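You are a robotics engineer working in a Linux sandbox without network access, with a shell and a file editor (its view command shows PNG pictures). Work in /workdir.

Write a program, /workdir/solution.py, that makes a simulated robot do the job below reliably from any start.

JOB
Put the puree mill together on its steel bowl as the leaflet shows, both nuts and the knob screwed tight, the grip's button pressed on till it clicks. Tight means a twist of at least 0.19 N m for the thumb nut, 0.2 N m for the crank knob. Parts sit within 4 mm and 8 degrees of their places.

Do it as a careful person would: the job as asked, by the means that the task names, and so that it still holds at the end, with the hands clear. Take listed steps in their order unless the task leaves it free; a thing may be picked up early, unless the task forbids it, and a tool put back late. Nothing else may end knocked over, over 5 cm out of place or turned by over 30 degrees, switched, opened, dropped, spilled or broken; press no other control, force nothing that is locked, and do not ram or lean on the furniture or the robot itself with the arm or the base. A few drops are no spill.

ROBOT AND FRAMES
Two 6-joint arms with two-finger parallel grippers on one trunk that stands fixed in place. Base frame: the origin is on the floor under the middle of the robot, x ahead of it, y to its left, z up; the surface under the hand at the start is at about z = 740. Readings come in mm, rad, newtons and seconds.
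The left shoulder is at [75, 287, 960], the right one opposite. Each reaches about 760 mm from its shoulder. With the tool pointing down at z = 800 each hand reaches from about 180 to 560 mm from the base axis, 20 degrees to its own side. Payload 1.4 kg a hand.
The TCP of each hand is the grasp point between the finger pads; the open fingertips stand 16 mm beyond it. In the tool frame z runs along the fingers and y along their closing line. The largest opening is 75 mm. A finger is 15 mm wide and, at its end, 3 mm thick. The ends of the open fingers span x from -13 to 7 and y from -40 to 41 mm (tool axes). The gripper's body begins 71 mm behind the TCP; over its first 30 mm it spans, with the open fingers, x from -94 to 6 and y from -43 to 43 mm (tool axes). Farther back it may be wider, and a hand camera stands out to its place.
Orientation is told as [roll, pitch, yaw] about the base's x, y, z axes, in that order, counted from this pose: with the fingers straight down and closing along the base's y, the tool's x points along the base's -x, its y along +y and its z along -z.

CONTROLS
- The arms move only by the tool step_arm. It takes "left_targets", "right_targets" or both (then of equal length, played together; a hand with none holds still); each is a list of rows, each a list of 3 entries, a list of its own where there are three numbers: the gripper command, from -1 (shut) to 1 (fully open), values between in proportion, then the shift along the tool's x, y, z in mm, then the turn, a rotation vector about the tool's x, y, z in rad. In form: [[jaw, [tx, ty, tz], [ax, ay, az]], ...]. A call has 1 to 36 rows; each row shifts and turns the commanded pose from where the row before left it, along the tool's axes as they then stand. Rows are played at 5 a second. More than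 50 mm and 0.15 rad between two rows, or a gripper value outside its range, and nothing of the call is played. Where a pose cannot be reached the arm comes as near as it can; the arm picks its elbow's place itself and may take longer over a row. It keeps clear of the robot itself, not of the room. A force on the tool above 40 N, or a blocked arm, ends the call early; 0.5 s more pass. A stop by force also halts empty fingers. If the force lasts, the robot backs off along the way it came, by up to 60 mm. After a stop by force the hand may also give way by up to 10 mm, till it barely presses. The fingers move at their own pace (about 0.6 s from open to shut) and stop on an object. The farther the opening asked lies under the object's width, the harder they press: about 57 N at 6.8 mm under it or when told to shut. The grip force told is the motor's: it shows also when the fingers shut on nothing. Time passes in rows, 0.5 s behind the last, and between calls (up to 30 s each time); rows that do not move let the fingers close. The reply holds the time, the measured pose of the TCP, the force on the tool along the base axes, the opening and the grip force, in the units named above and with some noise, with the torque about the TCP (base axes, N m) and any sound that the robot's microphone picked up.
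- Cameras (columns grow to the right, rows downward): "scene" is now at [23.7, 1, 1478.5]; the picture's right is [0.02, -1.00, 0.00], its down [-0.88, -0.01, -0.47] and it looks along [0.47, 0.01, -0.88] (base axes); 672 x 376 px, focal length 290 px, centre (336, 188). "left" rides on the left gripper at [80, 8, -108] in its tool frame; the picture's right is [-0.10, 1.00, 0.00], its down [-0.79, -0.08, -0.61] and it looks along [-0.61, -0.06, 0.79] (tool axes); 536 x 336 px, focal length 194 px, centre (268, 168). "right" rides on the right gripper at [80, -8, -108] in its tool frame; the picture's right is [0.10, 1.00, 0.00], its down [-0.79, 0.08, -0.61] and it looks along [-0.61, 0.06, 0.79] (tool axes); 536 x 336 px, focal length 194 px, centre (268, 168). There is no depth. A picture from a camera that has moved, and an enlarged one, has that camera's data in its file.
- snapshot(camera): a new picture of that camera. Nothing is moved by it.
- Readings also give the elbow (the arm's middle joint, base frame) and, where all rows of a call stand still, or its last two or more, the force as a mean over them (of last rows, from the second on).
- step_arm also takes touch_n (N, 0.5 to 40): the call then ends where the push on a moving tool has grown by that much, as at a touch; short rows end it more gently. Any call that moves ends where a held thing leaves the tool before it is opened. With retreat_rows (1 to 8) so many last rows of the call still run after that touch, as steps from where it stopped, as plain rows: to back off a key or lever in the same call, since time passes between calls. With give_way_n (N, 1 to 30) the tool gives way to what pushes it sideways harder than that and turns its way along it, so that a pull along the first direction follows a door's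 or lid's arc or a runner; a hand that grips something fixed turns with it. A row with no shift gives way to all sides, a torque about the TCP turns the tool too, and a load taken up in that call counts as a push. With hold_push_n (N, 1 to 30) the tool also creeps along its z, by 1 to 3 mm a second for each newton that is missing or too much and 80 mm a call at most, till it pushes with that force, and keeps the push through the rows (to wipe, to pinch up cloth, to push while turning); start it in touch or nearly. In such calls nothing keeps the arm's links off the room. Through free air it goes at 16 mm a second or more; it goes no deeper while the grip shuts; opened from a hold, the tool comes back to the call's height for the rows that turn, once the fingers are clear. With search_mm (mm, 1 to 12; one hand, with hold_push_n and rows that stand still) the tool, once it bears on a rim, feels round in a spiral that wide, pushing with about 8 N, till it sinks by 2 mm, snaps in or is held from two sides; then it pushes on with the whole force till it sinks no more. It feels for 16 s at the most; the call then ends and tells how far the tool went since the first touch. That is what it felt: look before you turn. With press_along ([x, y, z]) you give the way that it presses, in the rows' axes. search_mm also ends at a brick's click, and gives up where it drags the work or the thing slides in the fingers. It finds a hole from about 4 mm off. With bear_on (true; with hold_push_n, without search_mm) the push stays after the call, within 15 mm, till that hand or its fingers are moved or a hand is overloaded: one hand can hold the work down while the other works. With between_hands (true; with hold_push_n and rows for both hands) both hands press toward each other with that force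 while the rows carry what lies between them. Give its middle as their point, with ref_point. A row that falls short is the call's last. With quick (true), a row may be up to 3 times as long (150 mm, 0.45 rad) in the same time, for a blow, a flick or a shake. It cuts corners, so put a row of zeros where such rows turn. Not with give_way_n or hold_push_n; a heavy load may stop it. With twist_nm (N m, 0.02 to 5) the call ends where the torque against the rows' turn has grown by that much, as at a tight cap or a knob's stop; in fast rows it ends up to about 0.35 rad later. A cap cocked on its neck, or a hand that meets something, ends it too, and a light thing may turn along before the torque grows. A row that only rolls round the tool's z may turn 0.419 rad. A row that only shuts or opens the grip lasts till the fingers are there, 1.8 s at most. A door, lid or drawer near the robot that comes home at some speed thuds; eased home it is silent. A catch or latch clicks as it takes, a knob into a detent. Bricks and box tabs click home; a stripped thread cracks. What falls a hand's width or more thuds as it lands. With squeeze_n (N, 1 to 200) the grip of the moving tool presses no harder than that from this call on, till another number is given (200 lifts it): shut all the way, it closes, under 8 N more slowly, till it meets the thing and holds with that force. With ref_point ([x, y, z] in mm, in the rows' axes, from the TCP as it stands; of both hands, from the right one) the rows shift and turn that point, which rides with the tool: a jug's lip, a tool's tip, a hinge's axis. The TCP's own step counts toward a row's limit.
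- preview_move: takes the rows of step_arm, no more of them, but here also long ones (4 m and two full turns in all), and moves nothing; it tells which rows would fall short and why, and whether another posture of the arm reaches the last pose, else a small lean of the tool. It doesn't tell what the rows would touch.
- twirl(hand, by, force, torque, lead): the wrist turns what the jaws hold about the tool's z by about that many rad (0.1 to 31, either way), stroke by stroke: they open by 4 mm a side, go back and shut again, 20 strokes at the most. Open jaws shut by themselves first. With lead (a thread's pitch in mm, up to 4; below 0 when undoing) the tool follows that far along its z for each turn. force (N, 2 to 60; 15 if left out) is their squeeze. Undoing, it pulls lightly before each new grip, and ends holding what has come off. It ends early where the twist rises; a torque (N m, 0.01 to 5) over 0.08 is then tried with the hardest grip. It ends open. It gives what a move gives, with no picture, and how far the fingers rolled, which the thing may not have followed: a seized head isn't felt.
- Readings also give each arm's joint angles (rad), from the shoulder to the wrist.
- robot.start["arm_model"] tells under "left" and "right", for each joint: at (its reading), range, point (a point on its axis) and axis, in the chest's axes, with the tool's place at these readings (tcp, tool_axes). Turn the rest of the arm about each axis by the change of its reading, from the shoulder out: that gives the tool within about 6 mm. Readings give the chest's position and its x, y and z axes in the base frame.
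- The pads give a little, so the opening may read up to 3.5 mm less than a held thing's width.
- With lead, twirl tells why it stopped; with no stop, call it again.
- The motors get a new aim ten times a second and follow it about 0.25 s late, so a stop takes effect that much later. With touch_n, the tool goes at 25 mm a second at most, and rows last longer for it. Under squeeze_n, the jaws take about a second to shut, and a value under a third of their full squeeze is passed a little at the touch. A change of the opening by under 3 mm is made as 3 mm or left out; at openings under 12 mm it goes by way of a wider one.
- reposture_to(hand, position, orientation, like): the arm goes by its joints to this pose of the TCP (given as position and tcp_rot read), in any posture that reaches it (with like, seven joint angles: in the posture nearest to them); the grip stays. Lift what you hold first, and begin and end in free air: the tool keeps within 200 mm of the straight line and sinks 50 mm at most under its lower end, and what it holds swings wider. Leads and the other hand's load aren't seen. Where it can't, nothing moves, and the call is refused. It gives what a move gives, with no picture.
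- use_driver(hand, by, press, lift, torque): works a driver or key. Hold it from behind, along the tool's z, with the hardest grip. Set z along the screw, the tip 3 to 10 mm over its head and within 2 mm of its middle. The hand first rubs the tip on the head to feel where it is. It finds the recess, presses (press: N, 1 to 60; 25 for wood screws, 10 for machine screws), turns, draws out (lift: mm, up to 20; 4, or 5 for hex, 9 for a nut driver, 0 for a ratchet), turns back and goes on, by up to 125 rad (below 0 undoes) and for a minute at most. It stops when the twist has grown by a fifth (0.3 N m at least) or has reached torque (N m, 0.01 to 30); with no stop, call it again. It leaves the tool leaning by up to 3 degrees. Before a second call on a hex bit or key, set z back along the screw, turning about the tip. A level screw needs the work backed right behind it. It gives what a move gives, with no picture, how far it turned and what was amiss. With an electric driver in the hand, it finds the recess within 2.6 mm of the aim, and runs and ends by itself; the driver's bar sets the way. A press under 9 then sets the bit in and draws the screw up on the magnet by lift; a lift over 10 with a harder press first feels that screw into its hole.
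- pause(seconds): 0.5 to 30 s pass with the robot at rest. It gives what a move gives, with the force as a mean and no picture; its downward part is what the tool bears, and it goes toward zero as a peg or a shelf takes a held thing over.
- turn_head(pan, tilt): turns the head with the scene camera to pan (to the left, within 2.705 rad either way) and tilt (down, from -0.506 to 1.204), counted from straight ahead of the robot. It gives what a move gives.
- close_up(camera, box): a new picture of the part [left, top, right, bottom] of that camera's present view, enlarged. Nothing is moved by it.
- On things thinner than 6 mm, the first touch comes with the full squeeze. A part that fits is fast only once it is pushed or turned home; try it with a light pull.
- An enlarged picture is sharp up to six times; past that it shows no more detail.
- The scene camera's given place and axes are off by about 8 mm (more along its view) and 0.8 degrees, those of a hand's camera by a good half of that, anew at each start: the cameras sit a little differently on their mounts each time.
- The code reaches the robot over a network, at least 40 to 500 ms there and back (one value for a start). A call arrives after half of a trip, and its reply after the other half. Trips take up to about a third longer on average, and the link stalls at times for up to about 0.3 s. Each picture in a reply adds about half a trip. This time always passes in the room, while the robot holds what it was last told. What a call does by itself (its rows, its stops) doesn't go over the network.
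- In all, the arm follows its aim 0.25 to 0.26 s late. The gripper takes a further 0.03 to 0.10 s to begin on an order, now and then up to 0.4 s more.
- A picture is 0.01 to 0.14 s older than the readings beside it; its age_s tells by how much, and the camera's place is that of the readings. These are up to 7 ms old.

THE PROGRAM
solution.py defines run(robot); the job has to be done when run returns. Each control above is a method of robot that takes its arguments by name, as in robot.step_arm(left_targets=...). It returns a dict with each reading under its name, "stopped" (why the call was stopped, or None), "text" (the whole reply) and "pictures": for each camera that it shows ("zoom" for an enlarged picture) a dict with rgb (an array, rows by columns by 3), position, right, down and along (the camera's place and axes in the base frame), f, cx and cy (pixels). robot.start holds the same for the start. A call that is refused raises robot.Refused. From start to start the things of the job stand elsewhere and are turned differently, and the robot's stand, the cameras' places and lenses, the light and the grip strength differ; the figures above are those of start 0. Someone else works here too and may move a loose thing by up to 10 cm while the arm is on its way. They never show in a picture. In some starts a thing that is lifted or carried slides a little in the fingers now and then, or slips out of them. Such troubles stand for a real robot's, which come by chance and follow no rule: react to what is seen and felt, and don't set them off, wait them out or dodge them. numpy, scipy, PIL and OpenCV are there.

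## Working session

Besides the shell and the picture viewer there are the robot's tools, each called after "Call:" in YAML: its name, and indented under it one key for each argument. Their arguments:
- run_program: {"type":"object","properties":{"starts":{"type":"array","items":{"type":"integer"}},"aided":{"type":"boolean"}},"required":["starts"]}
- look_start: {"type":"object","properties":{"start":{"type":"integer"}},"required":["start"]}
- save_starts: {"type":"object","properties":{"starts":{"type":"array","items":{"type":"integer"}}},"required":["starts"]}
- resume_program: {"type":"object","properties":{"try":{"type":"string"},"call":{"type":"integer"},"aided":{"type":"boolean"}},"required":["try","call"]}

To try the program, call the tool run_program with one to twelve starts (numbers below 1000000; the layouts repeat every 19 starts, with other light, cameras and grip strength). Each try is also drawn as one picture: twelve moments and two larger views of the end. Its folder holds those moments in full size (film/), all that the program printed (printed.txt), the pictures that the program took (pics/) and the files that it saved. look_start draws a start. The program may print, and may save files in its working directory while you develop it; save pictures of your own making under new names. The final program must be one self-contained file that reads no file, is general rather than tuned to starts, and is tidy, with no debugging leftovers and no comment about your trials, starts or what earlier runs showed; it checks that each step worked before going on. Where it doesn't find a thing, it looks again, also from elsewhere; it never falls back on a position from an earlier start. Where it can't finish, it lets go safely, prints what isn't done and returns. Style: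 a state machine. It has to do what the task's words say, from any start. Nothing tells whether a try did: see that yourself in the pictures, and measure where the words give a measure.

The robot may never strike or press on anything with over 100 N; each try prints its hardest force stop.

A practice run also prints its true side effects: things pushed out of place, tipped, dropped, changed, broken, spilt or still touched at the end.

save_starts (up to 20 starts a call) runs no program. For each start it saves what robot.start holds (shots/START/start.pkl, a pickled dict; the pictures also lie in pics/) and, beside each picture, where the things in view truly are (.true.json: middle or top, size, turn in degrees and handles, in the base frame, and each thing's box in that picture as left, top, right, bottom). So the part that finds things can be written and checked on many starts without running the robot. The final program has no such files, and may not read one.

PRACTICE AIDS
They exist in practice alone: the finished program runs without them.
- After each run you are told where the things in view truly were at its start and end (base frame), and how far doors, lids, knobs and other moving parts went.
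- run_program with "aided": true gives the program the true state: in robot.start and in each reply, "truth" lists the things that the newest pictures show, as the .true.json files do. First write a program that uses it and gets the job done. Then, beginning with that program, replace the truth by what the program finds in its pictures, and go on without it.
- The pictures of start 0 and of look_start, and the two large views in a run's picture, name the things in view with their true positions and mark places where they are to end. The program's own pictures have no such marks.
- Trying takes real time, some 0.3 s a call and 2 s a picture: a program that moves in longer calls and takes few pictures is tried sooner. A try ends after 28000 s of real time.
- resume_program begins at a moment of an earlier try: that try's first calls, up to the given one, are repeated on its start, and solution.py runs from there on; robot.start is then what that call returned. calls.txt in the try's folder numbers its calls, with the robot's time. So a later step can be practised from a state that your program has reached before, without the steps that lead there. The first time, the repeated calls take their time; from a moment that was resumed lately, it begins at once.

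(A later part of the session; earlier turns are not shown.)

```bash
cd /workdir && ls -R runs/002_start0 && head -c 7000 runs/002_start0/printed.txt && cat runs/002_start0/calls.txt | cut -c1-200
```

```text
runs/002_start0:
calls.txt
film
film.png
pics
printed.txt
solution.py

runs/002_start0/film:
00_0s.png
01_0s.png
02_8s.png
03_8s.png
04_8s.png
05_8s.png
06_9s.png
07_9s.png
08_9s.png
09_9s.png
10_12s.png
11_12s.png

runs/002_start0/pics:
000_left.json
000_left.png
000_right.json
000_right.png
000_scene.json
000_scene.png
005_scene.json
005_scene.png
006_zoom.json
006_zoom.png
007_zoom.json
007_zoom.png
008_zoom.json
008_zoom.png
009_zoom.json
009_zoom.png
010_zoom.json
010_zoom.png
011_zoom.json
011_zoom.png
012_zoom.json
012_zoom.png
013_zoom.json
013_zoom.png
014_zoom.json
014_zoom.png
015_zoom.json
015_zoom.png
016_zoom.json
016_zoom.png
017_zoom.json
017_zoom.png
018_zoom.json
018_zoom.png
019_zoom.json
019_zoom.png
020_zoom.json
020_zoom.png
021_zoom.json
021_zoom.png
022_zoom.json
022_zoom.png
023_zoom.json
023_zoom.png
024_zoom.json
024_zoom.png
025_zoom.json
025_zoom.png
['shots', 'm0.png', 'solution.py', 'm1.png', 'layouts.txt', 'pics', 'start0', 'runs']
time: 4.0
left_position: [116.6, 525.1, 999.4]
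left_tcp_rot: [-0.003, 0.005, 1.192]
left_ft_force: [-1.2, -3.5, -1.6]
left_wrist_torque: [-0.01, 0.05, -0.04]
left_gripper_width: 75.0
left_gripper_force: 0.0
left_joint angles: [-1.306, 0.019, 0.0, 1.73, 1.398, 1.569, -0.113]
left_elbow: [67.2, 324.1, 1223.9]
right_position: [307.0, -121.6, 972.0]
right_tcp_rot: [-0.007, 0.023, 0.003]
right_ft_force: [0.2, 0.1, -0.6]
right_wrist_torque: [0.0, 0.0, 0.0]
right_gripper_width: 75.0
right_gripper_force: 0.1
right_joint angles: [0.548, 0.286, 0.0, 1.532, 1.346, 1.566, 0.545]
right_elbow: [141.0, -251.1, 1213.1]
left joints allow a turn about the tool's z of: [2.094, -2.269]
chest position: [0.0, 0.1, 959.9]
chest axes: [[1.0, 0.0, 0.0], [0.0, 1.0, 0.0], [0.0, 0.0, 1.0]]
head pan, tilt: [0.016, 1.077]
dict_keys(['stopped', 'text', 'time', 'left_position', 'left_tcp_rot', 'left_ft_force', 'left_wrist_torque', 'left_gripper_width', 'left_gripper_force', 'left_joint angles', 'left_elbow', 'right_position', 'right_tcp_rot', 'right_ft_force', 'right_wrist_torque', 'right_gripper_width', 'right_gripper_force', 'right_joint angles', 'right_elbow', "left joints allow a turn about the tool's z of", 'chest position', 'chest axes', 'head pan, tilt', 'truth', 'pictures']) dict_keys([])
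time: 7.8
left_position: [116.7, 525.7, 1000.1]
left_tcp_rot: [-0.002, 0.002, 1.194]
left_ft_force: [-0.4, -1.7, -1.0]
left_wrist_torque: [-0.01, -0.02, -0.01]
left_gripper_width: 75.0
left_gripper_force: 0.0
left_joint angles: [-1.306, 0.019, 0.0, 1.726, 1.398, 1.569, -0.112]
left_elbow: [67.2, 324.1, 1223.9]
right_position: [121.3, -529.1, 1001.6]
right_tcp_rot: [0.0, -0.004, -1.194]
right_ft_force: [-0.5, 2.6, -1.7]
right_wrist_torque: [-0.05, 0.04, 0.08]
right_gripper_width: 75.0
right_gripper_force: 0.0
right_joint angles: [-1.292, 0.033, 0.0, 1.707, 1.398, 1.571, -0.098]
right_elbow: [68.0, -327.0, 1224.1]
right joints allow a turn about the tool's z of: [2.269, -2.094]
chest position: [0.0, 0.1, 959.9]
chest axes: [[1.0, 0.0, 0.0], [0.0, 1.0, 0.0], [0.0, 0.0, 1.0]]
head pan, tilt: [0.016, 1.077]
dict_keys(['stopped', 'text', 'time', 'left_position', 'left_tcp_rot', 'left_ft_force', 'left_wrist_torque', 'left_gripper_width', 'left_gripper_force', 'left_joint angles', 'left_elbow', 'right_position', 'right_tcp_rot', 'right_ft_force', 'right_wrist_torque', 'right_gripper_width', 'right_gripper_force', 'right_joint angles', 'right_elbow', "right joints allow a turn about the tool's z of", 'chest position', 'chest axes', 'head pan, tilt', 'truth', 'pictures']) dict_keys([])
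time: 9.1
left_position: [116.6, 525.7, 1000.1]
left_tcp_rot: [-0.002, 0.002, 1.194]
left_ft_force: [-0.5, -1.7, -1.7]
left_wrist_torque: [-0.01, -0.04, -0.03]
left_gripper_width: 75.0
left_gripper_force: 0.0
left_joint angles: [-1.306, 0.019, 0.0, 1.726, 1.398, 1.569, -0.112]
left_elbow: [67.2, 324.1, 1223.9]
right_position: [121.3, -529.3, 1001.6]
right_tcp_rot: [-0.002, -0.005, -1.192]
right_ft_force: [0.6, 2.0, -1.4]
right_wrist_torque: [-0.04, 0.03, 0.04]
right_gripper_width: 75.0
right_gripper_force: 0.0
right_joint angles: [-1.292, 0.031, 0.0, 1.707, 1.398, 1.571, -0.099]
right_elbow: [68.0, -327.0, 1224.1]
chest position: [0.0, 0.1, 959.9]
chest axes: [[1.0, 0.0, 0.0], [0.0, 1.0, 0.0], [0.0, 0.0, 1.0]]
head pan, tilt: [0.002, 0.85] dict_keys([])
taken [{'name': 'mill bowl', 'centre': [409.0, 15.0, 777.0], 'size': [132.0, 132.0, 74.0], 'yaw': -110.0, 'tilt': 0, 'foot_top_z': [740.0, 814.0]}, {'name': 'mill hopper', 'centre': [498.0, 348.0, 782.0], 'size': [200.0, 144.0, 84.0], 'yaw': -159.0, 'tilt': 0, 'foot_top_z': [740.0, 824.0]}, {'name': 'sieve disc', 'centre': [540.0, -158.0, 757.0], 'size': [112.0, 112.0, 35.0], 'yaw': 81.0, 'tilt': 0, 'foot_top_z': [740.0, 775.0]}, {'name': 'mill paddle', 'centre': [549.0, -321.0, 788.0], 'size': [106.0, 106.0, 96.0], 'yaw': -41.0, 'tilt': 0, 'foot_top_z': [740.0, 836.0]}, {'name': 'mill spring', 'centre': [216.0, -21.0, 747.0], 'size': [19.0, 18.0, 15.0], 'yaw': 135.0, 'tilt': 0, 'foot_top_z': [740.0, 755.0]}, {'name': 'thrust collar', 'centre': [404.0, -171.0, 743.0], 'size': [26.0, 26.0, 6.0], 'yaw': 120.0, 'tilt': 0, 'foot_top_z': [740.0, 746.0]}, {'name': 'cross bar', 'centre': [261.0, 206.0, 757.0], 'size': [200.0, 26.0, 6.0], 'yaw': -125.0, 'tilt': 0, 'foot_top_z': [754.0, 760.0]}, {'name': 'mill crank', 'centre': [310.0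, -121.0, 767.0], 'size': [70.0, 22.0, 54.0], 'yaw': -83.0, 'tilt': 0, 'foot_top_z': [740.0, 794.0]}, {'name': 'wooden grip', 'centre': [220.0, -223.0, 757.0], 'size': [24.0, 23.0, 34.0], 'yaw': -119.0, 'tilt': 0, 'foot_top_z': [740.0, 774.0]}, {'name': 'thumb nut', 'centre': [387.0, 147.0, 747.0], 'size': [26.0, 26.0, 14.0], 'yaw': -9.0, 'tilt': 0, 'foot_top_z': [740.0, 754.0]}, {'name': 'thumb nut', 'centre': [514.0, 171.0, 747.0], 'size': [26.0, 26.0, 14.0], 'yaw': -157.0, 'tilt': 0, 'foot_top_z': [740.0, 754.0]}, {'name': 'crank knob', 'centre': [233.0, -377.0, 747.0], 'size': [30.0, 30.0, 14.0], 'yaw': 168.0, 'tilt': 0, 'foot_top_z': [740.0, 754.0]}, {'name': 'grip button', 'centre': [325.0, -198.0, 747.0], 'size': [17.0, 17.0, 14.0], 'yaw': -38.0, 'tilt': 0, 'foot_top_z': [740.0, 754.0]}, {'name': 'bar rest', 'centre': [261.0, 206.0, 747.0], 'size': [110.0, 48.0, 14.0], 'yaw': -125.0, 'tilt': 0, 'foot_top_z': [740.0, 754.0]}]
mill bowl 6.27 times; it has an f, cx and cy of its own {'position': array([3.9100e+01, 1.0000e-01, 1.4961e+03]), 'right': array([ 0.0016, -1.    ,  0.    ]), 'down': array([-0.7513, -0.0012, -0.66  ]), 'along': array([ 0.66  ,  0.0011, -0.7513]), 'f': 1818.8, 'cx': 373.6, 'cy': -263.2, 'age_s': 0.025, 'rgb': (376, 672, 3)}
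mill hopper 6.27 times; it has an f, cx and cy of its own {'position': array([3.9100e+01, 1.0000e-01, 1.4961e+03]), 'right': array([ 0.0016, -1.    ,  0.    ]), 'down': array([-0.7513, -0.0012, -0.66  ]), 'along': array([ 0.66  ,  0.0011, -0.7513]), 'f': 1818.8, 'cx': 1088.0, 'cy': -81.5, 'age_s': 0.052, 'rgb': (376, 672, 3)}
sieve disc 6.27 times; it has an f, cx and cy of its own {'position': array([3.9100e+01, 1.0000e-01, 1.4961e+03]), 'right': array([ 0.0016, -1.    ,  0.    ]), 'down': array([-0.7513, -0.0012, -0.66  ]), 'along': array([ 0.66  ,  0.0011, -0.7513]), 'f': 1818.8, 'cx': 10.1, 'cy': -37.6, 'age_s': 0.046, 'rgb': (376, 672, 3)}
mill paddle 6.27 times; it has an f, cx and cy of its own {'position': array([3.9100e+01, 1.0000e-01, 1.4961e+03]), 'right': array([ 0.01 4.0 s step_arm
2 7.8 s step_arm
3 9.1 s turn_head
4 9.2 s snapshot
5 9.3 s close_up
6 9.5 s close_up
7 9.6 s close_up
8 9.8 s close_up
9 9.9 s close_up
10 10.1 s close_up
11 10.3 s close_up
12 10.4 s close_up
13 10.6 s close_up
14 10.7 s close_up
15 10.9 s close_up
16 11.1 s close_up
17 11.2 s close_up
18 11.4 s close_up
19 11.5 s close_up
20 11.7 s close_up
21 11.9 s close_up
22 12.0 s close_up
23 12.2 s close_up
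24 12.3 s close_up
```

View /workdir/runs/002_start0/film.png

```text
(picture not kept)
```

```bash
cd /workdir && cat > mont.py <<'EOF'
import sys
from PIL import Image, ImageDraw
def mont(files,out,cols=2,scale=1.0):
    ims=[Image.open(f).convert('RGB') for f in files]
    w=int(max(i.width for i in ims)*scale);h=int(max(i.height for i in ims)*scale)
    rows=(len(ims)+cols-1)//cols
    W=Image.new('RGB',(w*cols,h*rows))
    for j,i in enumerate(ims):
        if scale!=1: i=i.resize((int(i.width*scale),int(i.height*scale)),Image.LANCZOS)
        ImageDraw.Draw(i).text((2,2),'/'.join(files[j].split('/')[-3:]).replace('pics/','').replace('runs/','')[:-4],fill=(255,255,0))
        W.paste(i,(w*(j%cols),h*(j//cols)))
    W.save(out)
if __name__=='__main__':
    mont(sys.argv[3:],'m.png',int(sys.argv[1]),float(sys.argv[2]))
EOF
python3 mont.py 2 1.4 runs/002_start0/pics/02[0-5]_zoom.png
```

```text
(no output)
```

View /workdir/m.png

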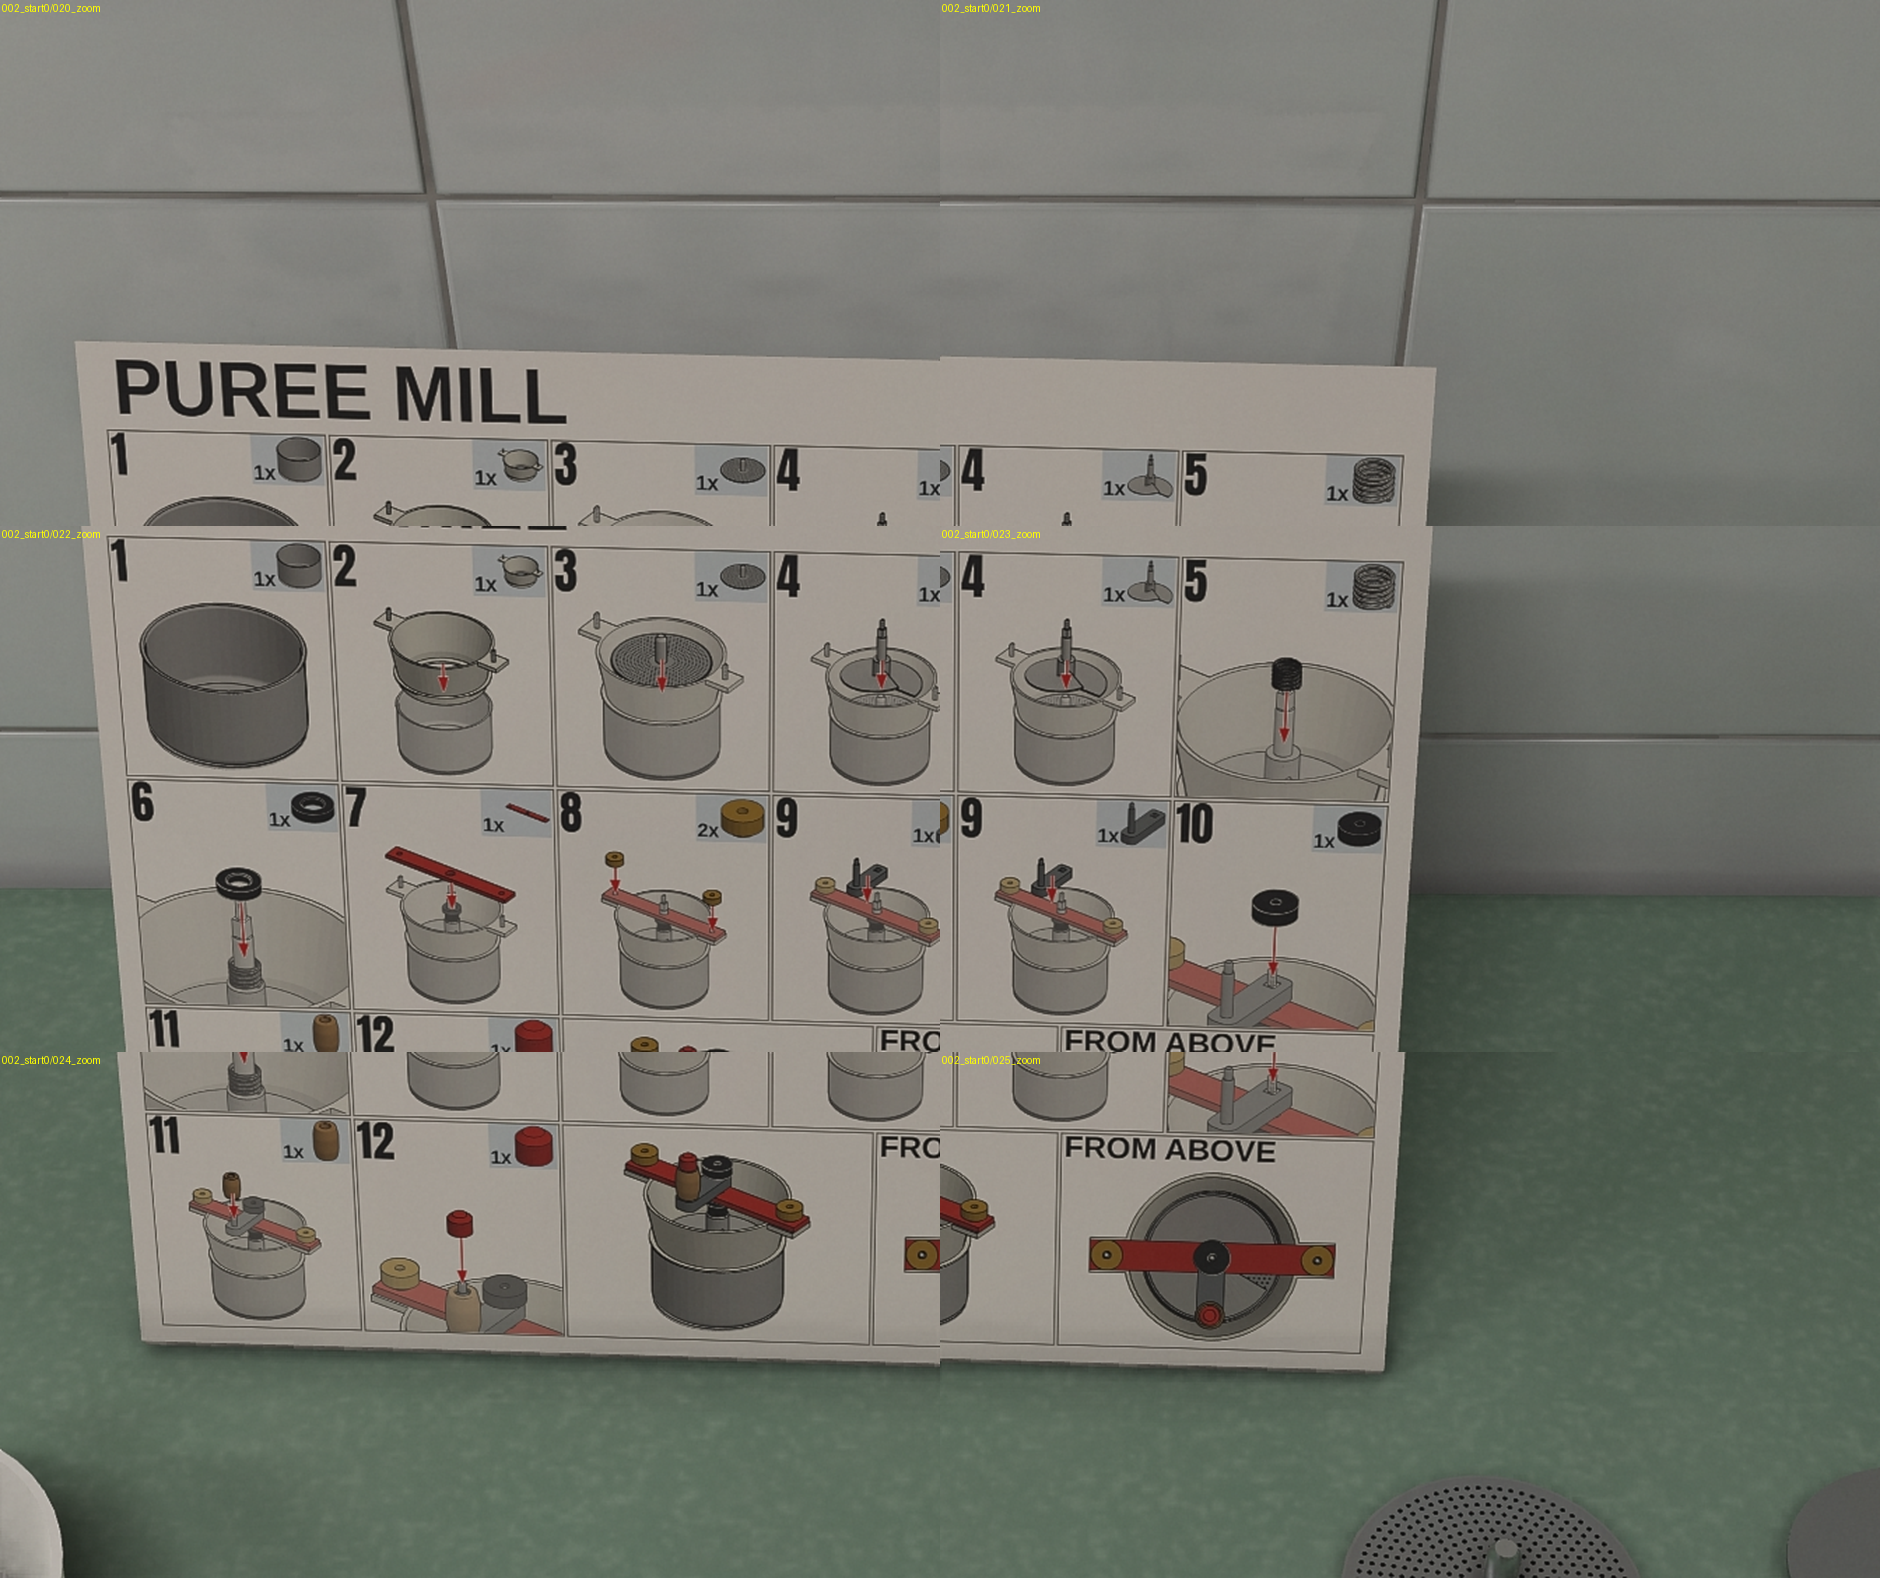

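```bash
cd /workdir && python3 -c "
from PIL import Image
W=Image.new('RGB',(1600,1200))
for j,i in enumerate([6,7,8,9,12]):
    im=Image.open(f'runs/002_start0/pics/{i:03d}_zoom.png').crop((136,0,536,376))
    W.paste(im,(400*(j%4),400*(j//4)))
for j,i in enumerate([10,11,13,14,15,17,18]):
    j+=5
    s=100 if i==13 else 60
    im=Image.open(f'runs/002_start0/pics/{i:03d}_zoom.png')
    cx,cy=336-10,188+5
    im=im.crop((cx-s,cy-s,cx+s,cy+s)).resize((400,400),Image.LANCZOS)
    W.paste(im,(400*(j%4),400*(j//4)))
W.save('m.png')
"
```

```text
(no output)
```

View /workdir/m.png

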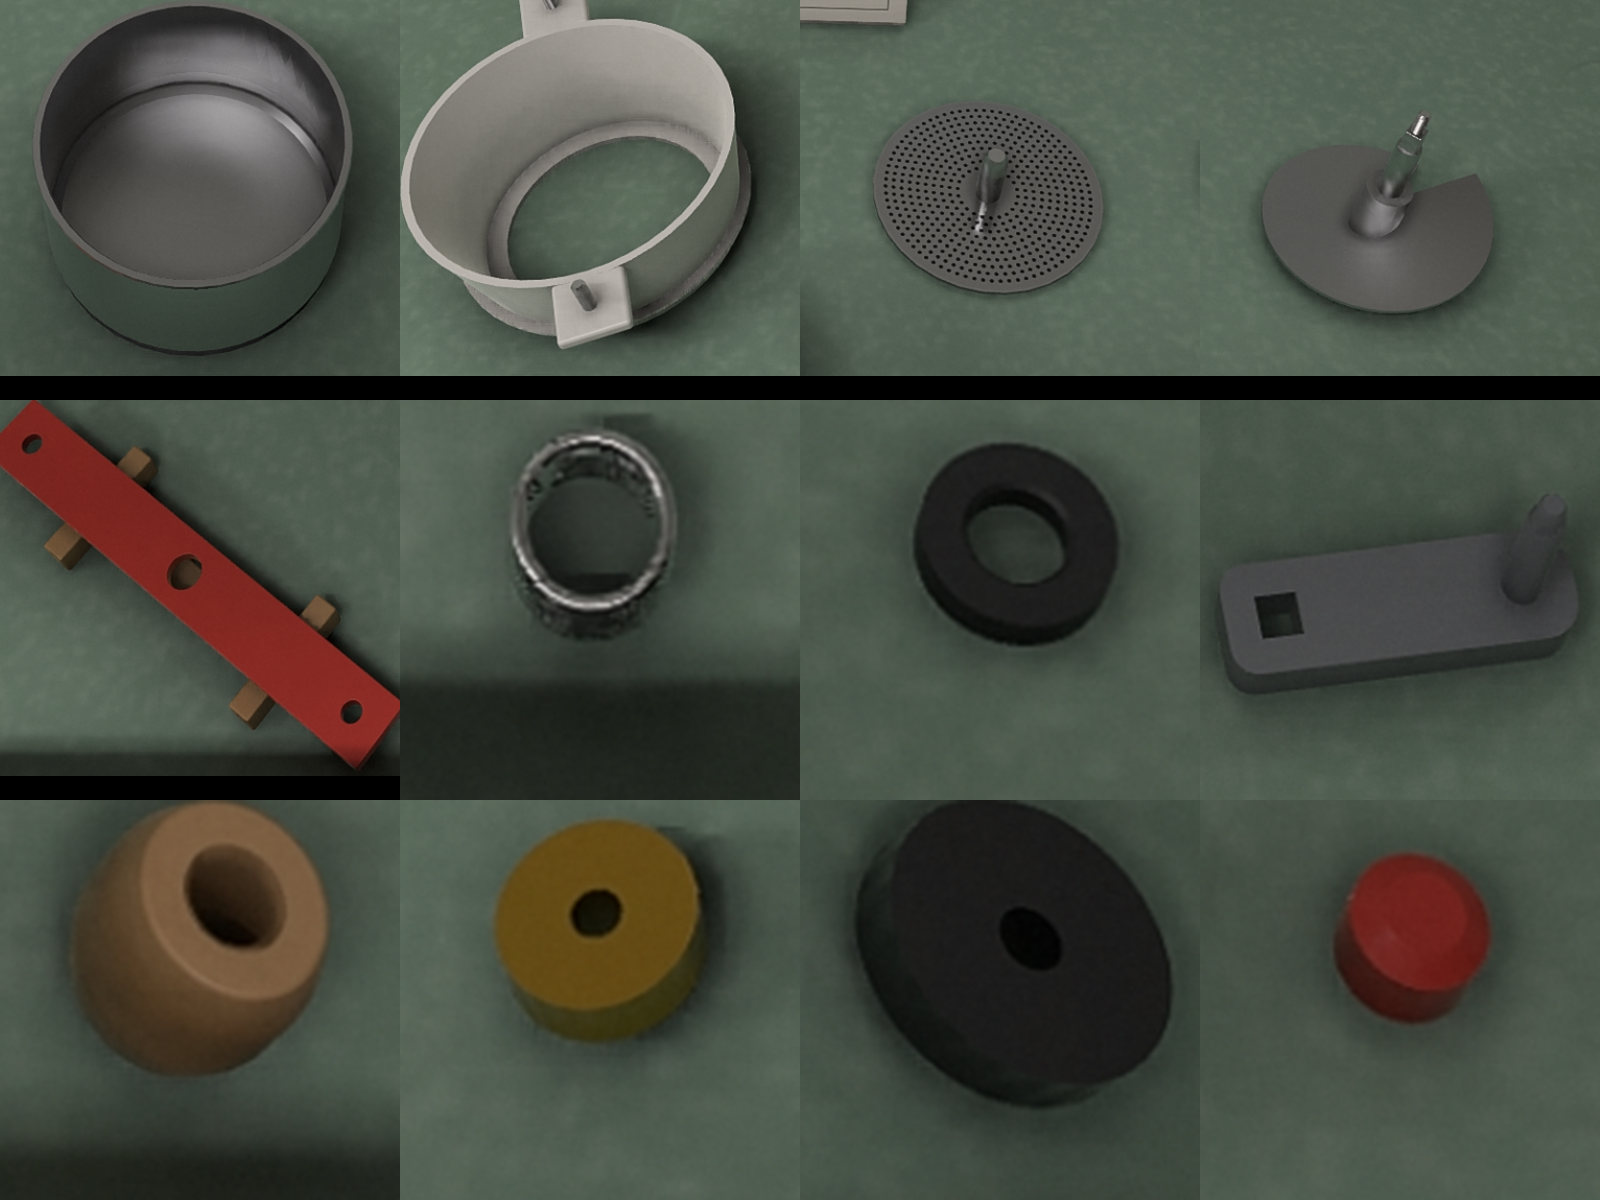

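```bash
cd /workdir && python3 -c "import matplotlib; print(matplotlib.__version__)"; python3 -c "import numba"; python3 -c "import sklearn"; python3 -c "import torch"; which gcc g++; cat > lay.py <<'EOF'
import json,pickle,numpy as np
def things(i):
    th={}
    for c in ['scene','left','right']:
        for t in json.load(open(f'/workdir/shots/{i}/pics/000_{c}.true.json'))['things']:
            th[(t['name'],tuple(t['centre']))]=t
    return list(th.values())
if __name__=='__main__':
    import cv2
    W=np.full((4*300,5*400,3),255,np.uint8)
    allp={}
    for i in range(19):
        ox,oy=(i%5)*400,(i//5)*300
        P=lambda x,y:(int(ox+200-y/3),int(oy+280-x/3))
        cv2.putText(W,str(i),(ox+5,oy+20),0,.6,(0,0,0))
        cv2.rectangle(W,(ox,oy),(ox+400,oy+300),(0,0,0))
        for sg in(1,-1):
            cv2.circle(W,P(60,sg*300),5,(0,0,0),-1)
            cv2.ellipse(W,P(60,sg*300),(183,183),0,240 if sg==1 else 180,360 if sg==1 else 300,(200,200,200))
        T=things(i)
        print(i,len(T),[t['name'] for t in T if t['tilt']!=0])
        for t in T:
            x,y,z=t['centre'];a=np.radians(t['yaw']);l,w,_=t['size']
            allp.setdefault(t['name'],[]).append([x,y,z,*t['size'],t['yaw']])
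            col={'thumb nut':(0,160,200),'grip button':(0,0,255),'cross bar':(0,0,255),'wooden grip':(50,100,160),'mill spring':(255,0,0),'mill paddle':(0,150,0),'sieve disc':(200,0,200)}.get(t['name'],(0,0,0))
            if abs(l-w)<3: cv2.circle(W,P(x,y),int(l/6),col,-1 if t['name']=='crank knob' else 1)
            else:
                if t['name']=='mill hopper': cv2.circle(W,P(x,y),24,col); w=28
                pts=[P(x+sx*l/2*np.cos(a)-sy*w/2*np.sin(a),y+sx*l/2*np.sin(a)+sy*w/2*np.cos(a)) for sx,sy in((1,1),(1,-1),(-1,-1),(-1,1))]
                cv2.polylines(W,[np.array(pts)],True,col)
    cv2.imwrite('m.png',W)
    for k,v in allp.items(): print(k,len(v),np.min(v,0),np.max(v,0))
EOF
python3 lay.py
```

```text
0 14 []
1 14 []
2 14 []
3 14 []
4 14 []
5 14 []
6 14 []
7 15 []
8 14 []
9 14 []
10 14 []
11 14 []
12 15 []
13 14 []
14 14 []
15 14 []
16 14 []
17 14 []
18 14 []
mill bowl 19 [ 365.  -82.  777.  132.  132.   74. -174.] [592. 191. 777. 132. 132.  74. 169.]
mill hopper 19 [ 451.  151.  782.  200.  144.   84. -179.] [645. 487. 782. 200. 144.  84. 170.]
sieve disc 19 [ 350. -426.  757.  112.  112.   35. -175.] [635. -55. 757. 112. 112.  35. 175.]
mill paddle 19 [ 222. -556.  788.  106.  106.   96. -174.] [ 631. -275.  788.  106.  106.   96.  170.]
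mill spring 19 [ 216. -282.  747.   19.   18.   15. -169.] [628. 356. 747.  19.  18.  15. 166.]
thrust collar 19 [ 204. -398.  743.   26.   26.    6. -176.] [559. 359. 743.  26.  26.   6. 178.]
cross bar 19 [ 238.   54.  757.  200.   26.    6. -125.] [431. 383. 757. 200.  26.   6. -70.]
mill crank 19 [ 217. -471.  767.   70.   22.   54. -158.] [635. 157. 767.  70.  22.  54. 176.]
wooden grip 19 [ 220. -465.  757.   24.   23.   34. -120.] [653. 210. 757.  24.  23.  34. 176.]
thumb nut 38 [ 208. -346.  747.   26.   26.   14. -168.] [616. 428. 747.  26.  26.  14. 179.]
crank knob 19 [ 222. -377.  747.   30.   30.   14. -151.] [648.  62. 747.  30.  30.  14. 175.]
grip button 19 [ 205. -498.  747.   17.   17.   14. -164.] [627.  84. 747.  17.  17.  14. 163.]
bar rest 19 [ 238.   54.  747.  110.   48.   14. -125.] [431. 383. 747. 110.  48.  14. -70.]
leaflet 2 [705.  17. 873. 420. 193. 265. -96.] [722.  27. 873. 420. 193. 265. -91.]Traceback (most recent call last):
  File "<string>", line 1, in <module>
    import matplotlib; print(matplotlib.__version__)
    ^^^^^^^^^^^^^^^^^
ModuleNotFoundError: No module named 'matplotlib'
Traceback (most recent call last):
  File "<string>", line 1, in <module>
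    import numba
ModuleNotFoundError: No module named 'numba'
Traceback (most recent call last):
  File "<string>", line 1, in <module>
    import sklearn
ModuleNotFoundError: No module named 'sklearn'
Traceback (most recent call last):
  File "<string>", line 1, in <module>
    import torch
ModuleNotFoundError: No module named 'torch'
which: no gcc in (/usr/local/sbin:/usr/local/bin:/usr/sbin:/usr/bin:/sbin:/bin)
which: no g++ in (/usr/local/sbin:/usr/local/bin:/usr/sbin:/usr/bin:/sbin:/bin)
```

View /workdir/m.png

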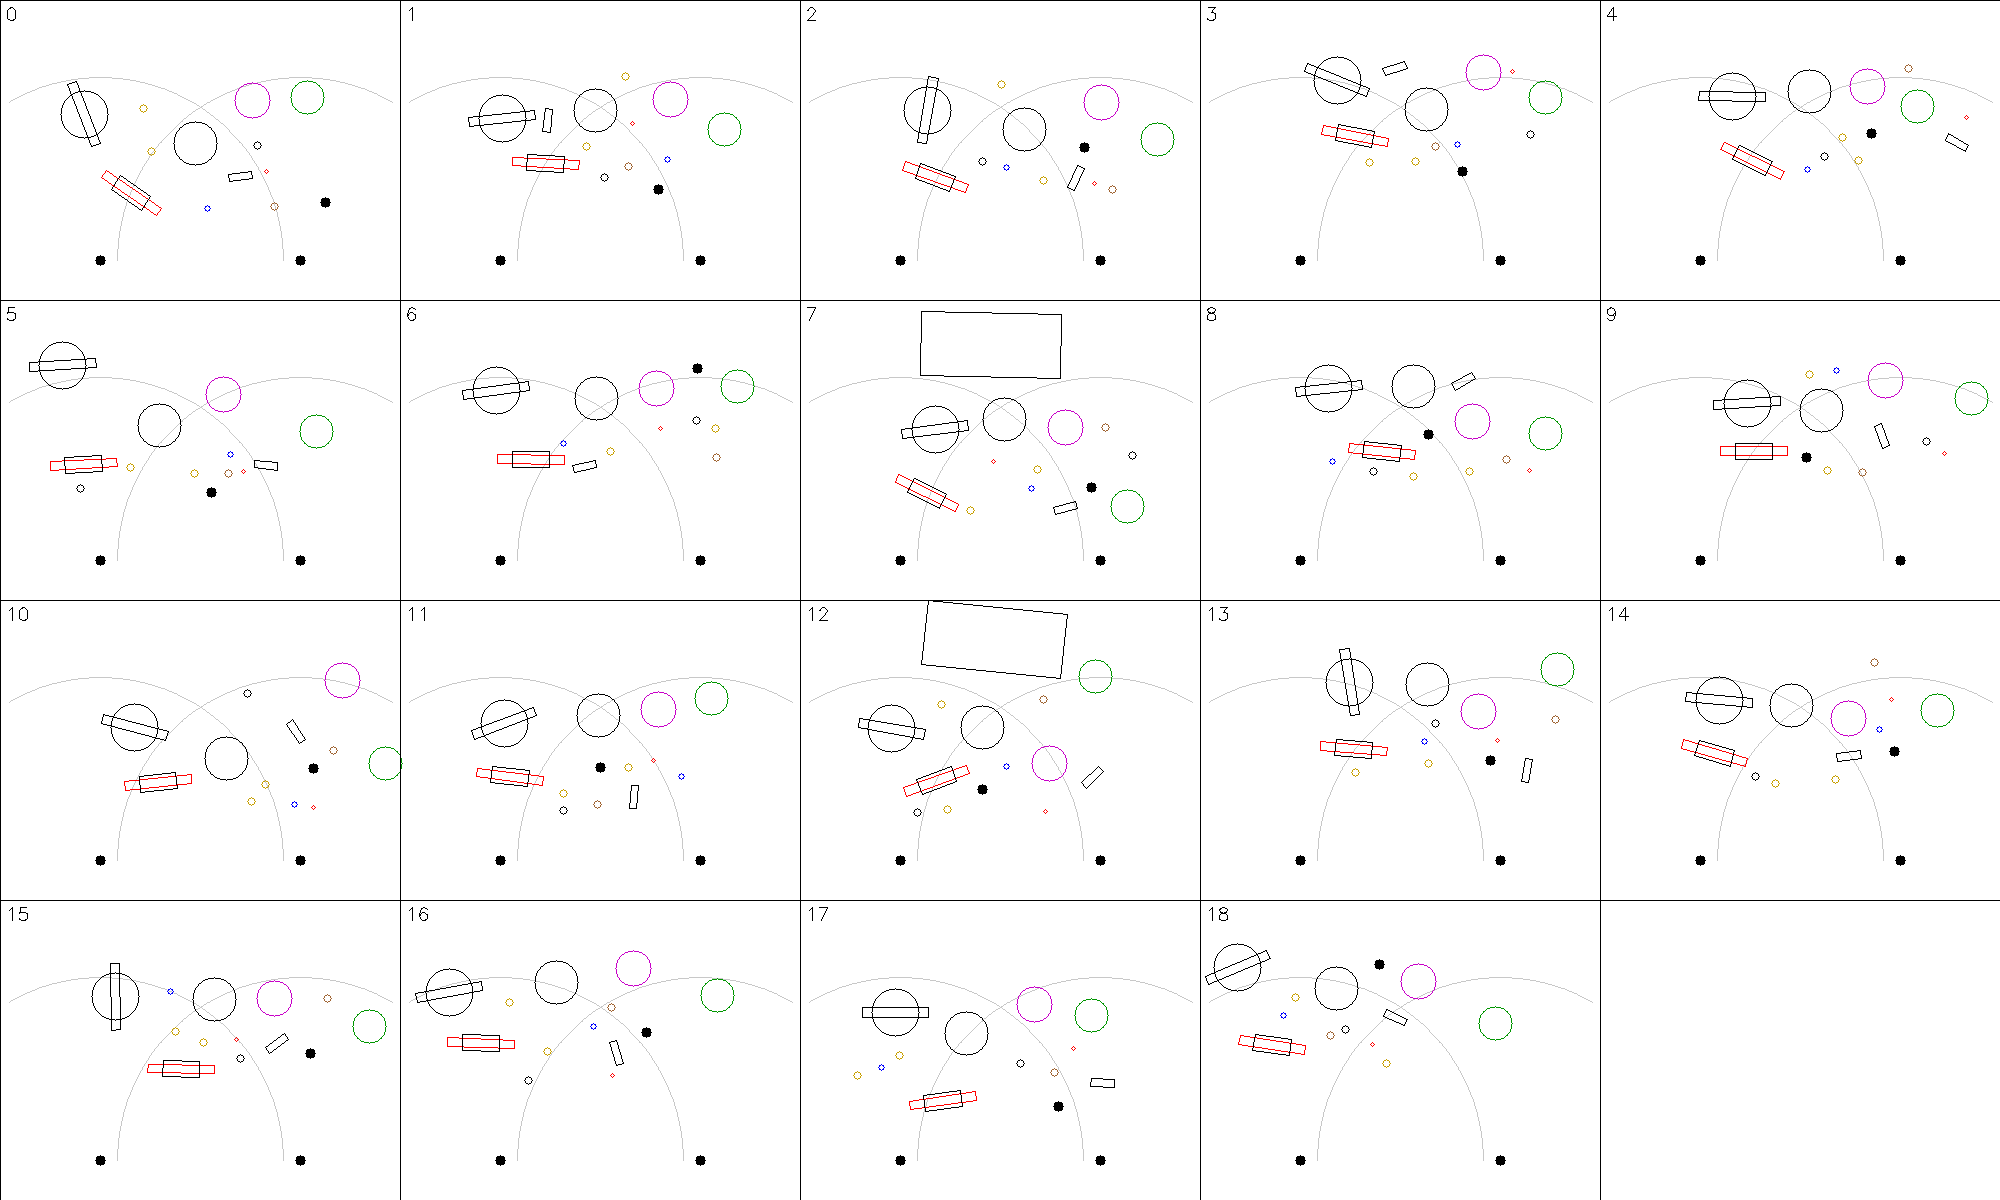

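```bash
mkdir -p /workdir/dev && cd /workdir && cat > dev/base.py <<'EOF'
import numpy as np, pickle, time
from scipy.spatial.transform import Rotation as Rot
R0=np.diag([-1.,1,-1])
np.set_printoptions(precision=2,suppress=True,linewidth=200)
def rot_of(rpy): return Rot.from_euler('xyz',rpy).as_matrix()@R0
def T_(R,p):
    T=np.eye(4);T[:3,:3]=R;T[:3,3]=p;return T
def pose(x,y,z,yaw=0,tilt=0):
    return T_(Rot.from_euler('yz',[-tilt,yaw],degrees=True).as_matrix()@R0,[x,y,z])
def read(r,h): return T_(rot_of(r[h+'_tcp_rot']),r[h+'_position'])
def diff(A,B):
    return np.r_[A[:3,3]-B[:3,3],np.degrees(Rot.from_matrix(A[:3,:3]@B[:3,:3].T).as_rotvec())]
def rows_to(A,B,jaw=1,step=40,ang=0.13):
    p0,Ra,p1,Rb=A[:3,3],A[:3,:3],B[:3,3],B[:3,:3]
    rv=Rot.from_matrix(Ra.T@Rb).as_rotvec()
    n=int(max(1,np.ceil(np.linalg.norm(p1-p0)/step),np.ceil(np.linalg.norm(rv)/ang)))
    rows=[];R=Ra
    for i in range(n):
        rows.append([jaw,(R.T@(p1-p0)/n).tolist(),(rv/n).tolist()])
        R=R@Rot.from_rotvec(rv/n).as_matrix()
    return rows
def fk(m,q,chest=(0,0,960)):
    T=np.eye(4)
    for p,a,q0,qq in zip(m['point'],m['axis'],m['at'],q):
        a=np.array(a,float);p=np.array(p,float)
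        if not a.any(): continue
        R=Rot.from_rotvec(a/np.linalg.norm(a)*(qq-q0)).as_matrix()
        T=T@T_(R,p-R@p)
    Rt=Rot.from_matrix(np.array(m['tool_axes']).T).as_matrix()
    return T_(np.eye(3),chest)@T@T_(Rt,m['tcp'])
class Log:
    def __init__(s,robot): s.r=robot;s.log=[('start',{},robot.start)];s.start=robot.start;s.Refused=robot.Refused
    def __getattr__(s,n):
        def f(**k):
            t=time.time();r=getattr(s.r,n)(**k);r['wall']=time.time()-t;s.log.append((n,k,r));return r
        return f
    def note(s,*a): s.log.append(('note',a,None))
    def save(s): pickle.dump(s.log,open('log.pkl','wb'))
EOF
cat > solution.py <<'EOF'
import sys; sys.path.insert(0,'/workdir/dev')
from base import *
def run(robot):
    robot=Log(robot)
    try: go(robot)
    finally: robot.save()
def go(robot):
    s=robot.start
    cmd={h:read(s,h) for h in('left','right')}
    def mv(h,*Ts,jaw=1,still=0,**k):
        rows=[]
        for T in Ts: rows+=rows_to(cmd[h],T,jaw); cmd[h]=T
        rows+=[[jaw,[0,0,0],[0,0,0]]]*still
        r=robot.step_arm(**{h+'_targets':rows},**k)
        robot.note('cmd',h,cmd[h])
        print(h,r['time'],cmd[h][:3,3],'err',diff(read(r,h),cmd[h]),'fk',diff(read(r,h),fk(s['arm_model'][h],r[h+'_joint angles']))[:3],r[h+'_ft_force'],r['stopped'],round(r['wall'],1))
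        return r
    park={h:pose(120,sg*530,1000,sg*70) for h,sg in (('left',1),('right',-1))}
    for h,sg in (('left',1),('right',-1)):
        mv(h,pose(260,sg*400,1000),park[h])
    robot.turn_head(pan=0,tilt=1.05)
    robot.snapshot(camera='scene')
    for y in (85,185):
        for x in (50,224,398):
            robot.close_up(camera='scene',box=[x,y,x+224,y+125])
    h='right'
    mv(h,pose(300,-400,950,0))
    for P in [(330,-300,800,0),(330,-300,900,0),(330,-300,800,60),(330,-300,800,-60),(450,-250,850,0),(450,-450,800,0),(380,0,920,45),(380,0,920,0),(380,0,920,100),(300,60,860,45),(330,-300,800,0),(550,-480,820,0,30),(330,-300,800,0)]:
        mv(h,pose(*P),still=2); robot.snapshot(camera=h)
    robot.close_up(camera=h,box=[178,110,358,222])
    robot.close_up(camera='scene',box=[400,170,512,232])
    p=np.array([330,-300,800.])
    for d in [(0,0,0)]*2+[(1,0,0)]*5+[(-1,0,0)]*6+[(0,1,0)]*5+[(0,-1,0)]*6+[(0,0,1)]*4+[(0,0,-1)]*5:
        p+=d
        mv(h,pose(*p)); robot.snapshot(camera=h)
    mv(h,pose(300,-400,950,0),park[h])
    h='left'
    mv(h,pose(300,400,950,0))
    for P in [(330,350,800,0),(330,350,900,0),(330,350,800,60),(330,350,800,-60),(380,0,920,-45),(380,0,920,0),(380,0,920,-100),(300,-60,860,-45)]:
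        mv(h,pose(*cmd[h][:2,3],max(P[2],cmd[h][2,3])),pose(*P),still=2); robot.snapshot(camera=h)
EOF
```

```text
(no output)
```

Call:
run_program:
  starts: [0]
  aided: true

```text
start 0: the program ran to its end; ended at 120 s after 123 calls; force stops 0; side effects: none; picture: runs/003_start0/film.png
truly, at the start (base frame, mm): mill bowl middle [409.0, 15.0, 777.0], turned -110.0 degrees; mill hopper middle [498.0, 348.0, 782.0], turned -159.0 degrees; sieve disc middle [540.0, -158.0, 757.0], turned 81.0 degrees; mill paddle middle [549.0, -321.0, 788.0], turned -41.0 degrees; mill spring middle [216.0, -21.0, 747.0], turned 135.0 degrees; thrust collar middle [404.0, -171.0, 743.0], turned 120.0 degrees; cross bar middle [261.0, 206.0, 757.0], turned -125.0 degrees; mill crank middle [310.0, -121.0, 767.0], turned -83.0 degrees; wooden grip middle [220.0, -223.0, 757.0], turned -119.0 degrees; thumb nut middle [387.0, 147.0, 747.0], turned -9.0 degrees; thumb nut middle [514.0, 171.0, 747.0], turned -157.0 degrees; crank knob middle [233.0, -377.0, 747.0], turned 168.0 degrees; grip button middle [325.0, -198.0, 747.0], turned -38.0 degrees; bar rest middle [261.0, 206.0, 747.0], turned -125.0 degrees
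truly, at the end (base frame, mm): mill bowl middle [409.0, 15.0, 777.0], turned -110.0 degrees; mill hopper middle [498.0, 348.0, 782.0], turned -159.0 degrees; sieve disc middle [540.0, -158.0, 757.0], turned 81.0 degrees; mill paddle middle [549.0, -321.0, 788.0], turned -41.0 degrees; mill spring middle [216.0, -21.0, 747.0], turned 135.0 degrees; thrust collar middle [404.0, -171.0, 743.0], turned 120.0 degrees; cross bar middle [261.0, 206.0, 757.0], turned -125.0 degrees; mill crank middle [310.0, -121.0, 767.0], turned -83.0 degrees; wooden grip middle [220.0, -223.0, 757.0], turned -119.0 degrees; thumb nut middle [387.0, 147.0, 747.0], turned -9.0 degrees; crank knob middle [233.0, -377.0, 747.0], turned 168.0 degrees; grip button middle [325.0, -198.0, 747.0], turned -38.0 degrees; bar rest middle [261.0, 206.0, 747.0], turned -125.0 degrees
rr [-1.1   1.7  -0.6   0.29  0.4   0.11] fk [-0.66  0.08 -0.17] [1.0, 0.6, -0.9] None 0.5
right 75.2 [ 329. -301.  800.] err [-1.    1.5  -0.6   0.29  0.4   0.11] fk [-0.56 -0.18 -0.16] [0.7, 0.4, -0.8] None 0.5
right 76.2 [ 329. -301.  801.] err [-0.8   1.7  -1.2   0.29  0.29  0.11] fk [-0.2   0.02 -0.35] [1.8, 0.5, -0.9] None 0.5
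right 77.2 [ 329. -301.  802.] err [-0.8   1.5  -1.2   0.29  0.34  0.29] fk [-0.2  -0.09 -0.19] [3.4, 0.4, -1.0] None 0.5
right 78.2 [ 329. -301.  803.] err [-1.2   0.6  -1.    0.29  0.23  0.23] fk [-0.52 -0.19 -0.11] [0.3, 0.8, -0.6] None 0.5
right 79.1 [ 329. -301.  804.] err [-0.7   0.6  -1.7   0.29  0.23  0.23] fk [ 0.06 -0.19 -0.05] [-0.5, 0.4, 0.2] None 0.5
right 80.1 [ 329. -301.  803.] err [-0.5   1.3  -1.1   0.29  0.23  0.23] fk [-0.22  0.25 -0.36] [1.2, -0.3, -0.6] None 0.5
right 81.0 [ 329. -301.  802.] err [-0.6   0.9   0.    0.29  0.23  0.23] fk [-0.32  0.11 -0.26] [0.5, 0.7, -1.4] None 0.5
right 82.0 [ 329. -301.  801.] err [-0.4   1.2   0.4   0.29  0.    0.23] fk [-0.11  0.15 -0.19] [0.8, -0.4, -0.4] None 0.5
right 83.0 [ 329. -301.  800.] err [-0.5   1.2   1.4   0.29  0.    0.23] fk [-0.21  0.15 -0.19] [2.0, 0.4, -0.7] None 0.6
right 84.0 [ 329. -301.  799.] err [-0.2   0.9   2.4   0.29  0.    0.23] fk [ 0.09  0.2  -0.19] [0.6, 0.5, -0.5] None 0.5
right 87.9 [ 120. -530. 1000.] err [ 0.9   0.1   1.   -0.15  0.07  0.5 ] fk [-0.08  0.08 -0.21] [-0.6, 5.6, -4.5] None 2.4
left 90.5 [300. 400. 950.] err [-1.5  -4.4   2.5  -0.29  0.4   0.29] fk [-0.42 -0.12 -0.28] [-3.8, -1.0, -1.9] None 1.6
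left 92.8 [330. 350. 800.] err [-0.4  -0.4   2.2  -0.29  0.    0.  ] fk [ 0.2   0.17 -0.  ] [0.8, 1.6, 0.9] None 1.4
left 94.7 [330. 350. 900.] err [-1.7  -1.4  -1.3  -0.11  0.4   0.11] fk [-0.47  0.09 -0.09] [0.5, -0.3, -0.6] None 1.1
left 97.9 [330. 350. 800.] err [-0.1   0.3   1.4   0.08 -0.31 -0.18] fk [-0.16  0.07  0.1 ] [0.8, 0.0, 1.3] None 1.7
left 102.6 [330. 350. 800.] err [-1.    0.5  -0.9  -0.14  0.25  0.47] fk [0.1  0.1  0.06] [0.2, -0.3, -0.5] None 2.8
left 107.4 [380.   0. 920.] err [ 1.2   1.2   0.6  -0.12 -0.12  0.19] fk [-0.24  0.01 -0.09] [-2.7, 3.3, -1.1] None 2.9
left 110.2 [380.   0. 920.] err [-2.1  -0.9  -4.5   0.57  0.63 -0.18] fk [0.23 0.41 0.21] [1.7, -1.3, -0.1] None 1.6
left 114.3 [380.   0. 920.] err [-0.7  -0.8  -3.4   0.45  0.56  0.31] fk [ 0.13 -0.09 -0.01] [0.7, -0.4, 0.7] None 2.4
left 119.7 [300. -60. 860.] err [ 0.9   0.8   1.8  -0.04 -0.2   0.19] fk [-0.24 -0.01 -0.09] [0.7, -0.3, 0.7] None 3.1
```

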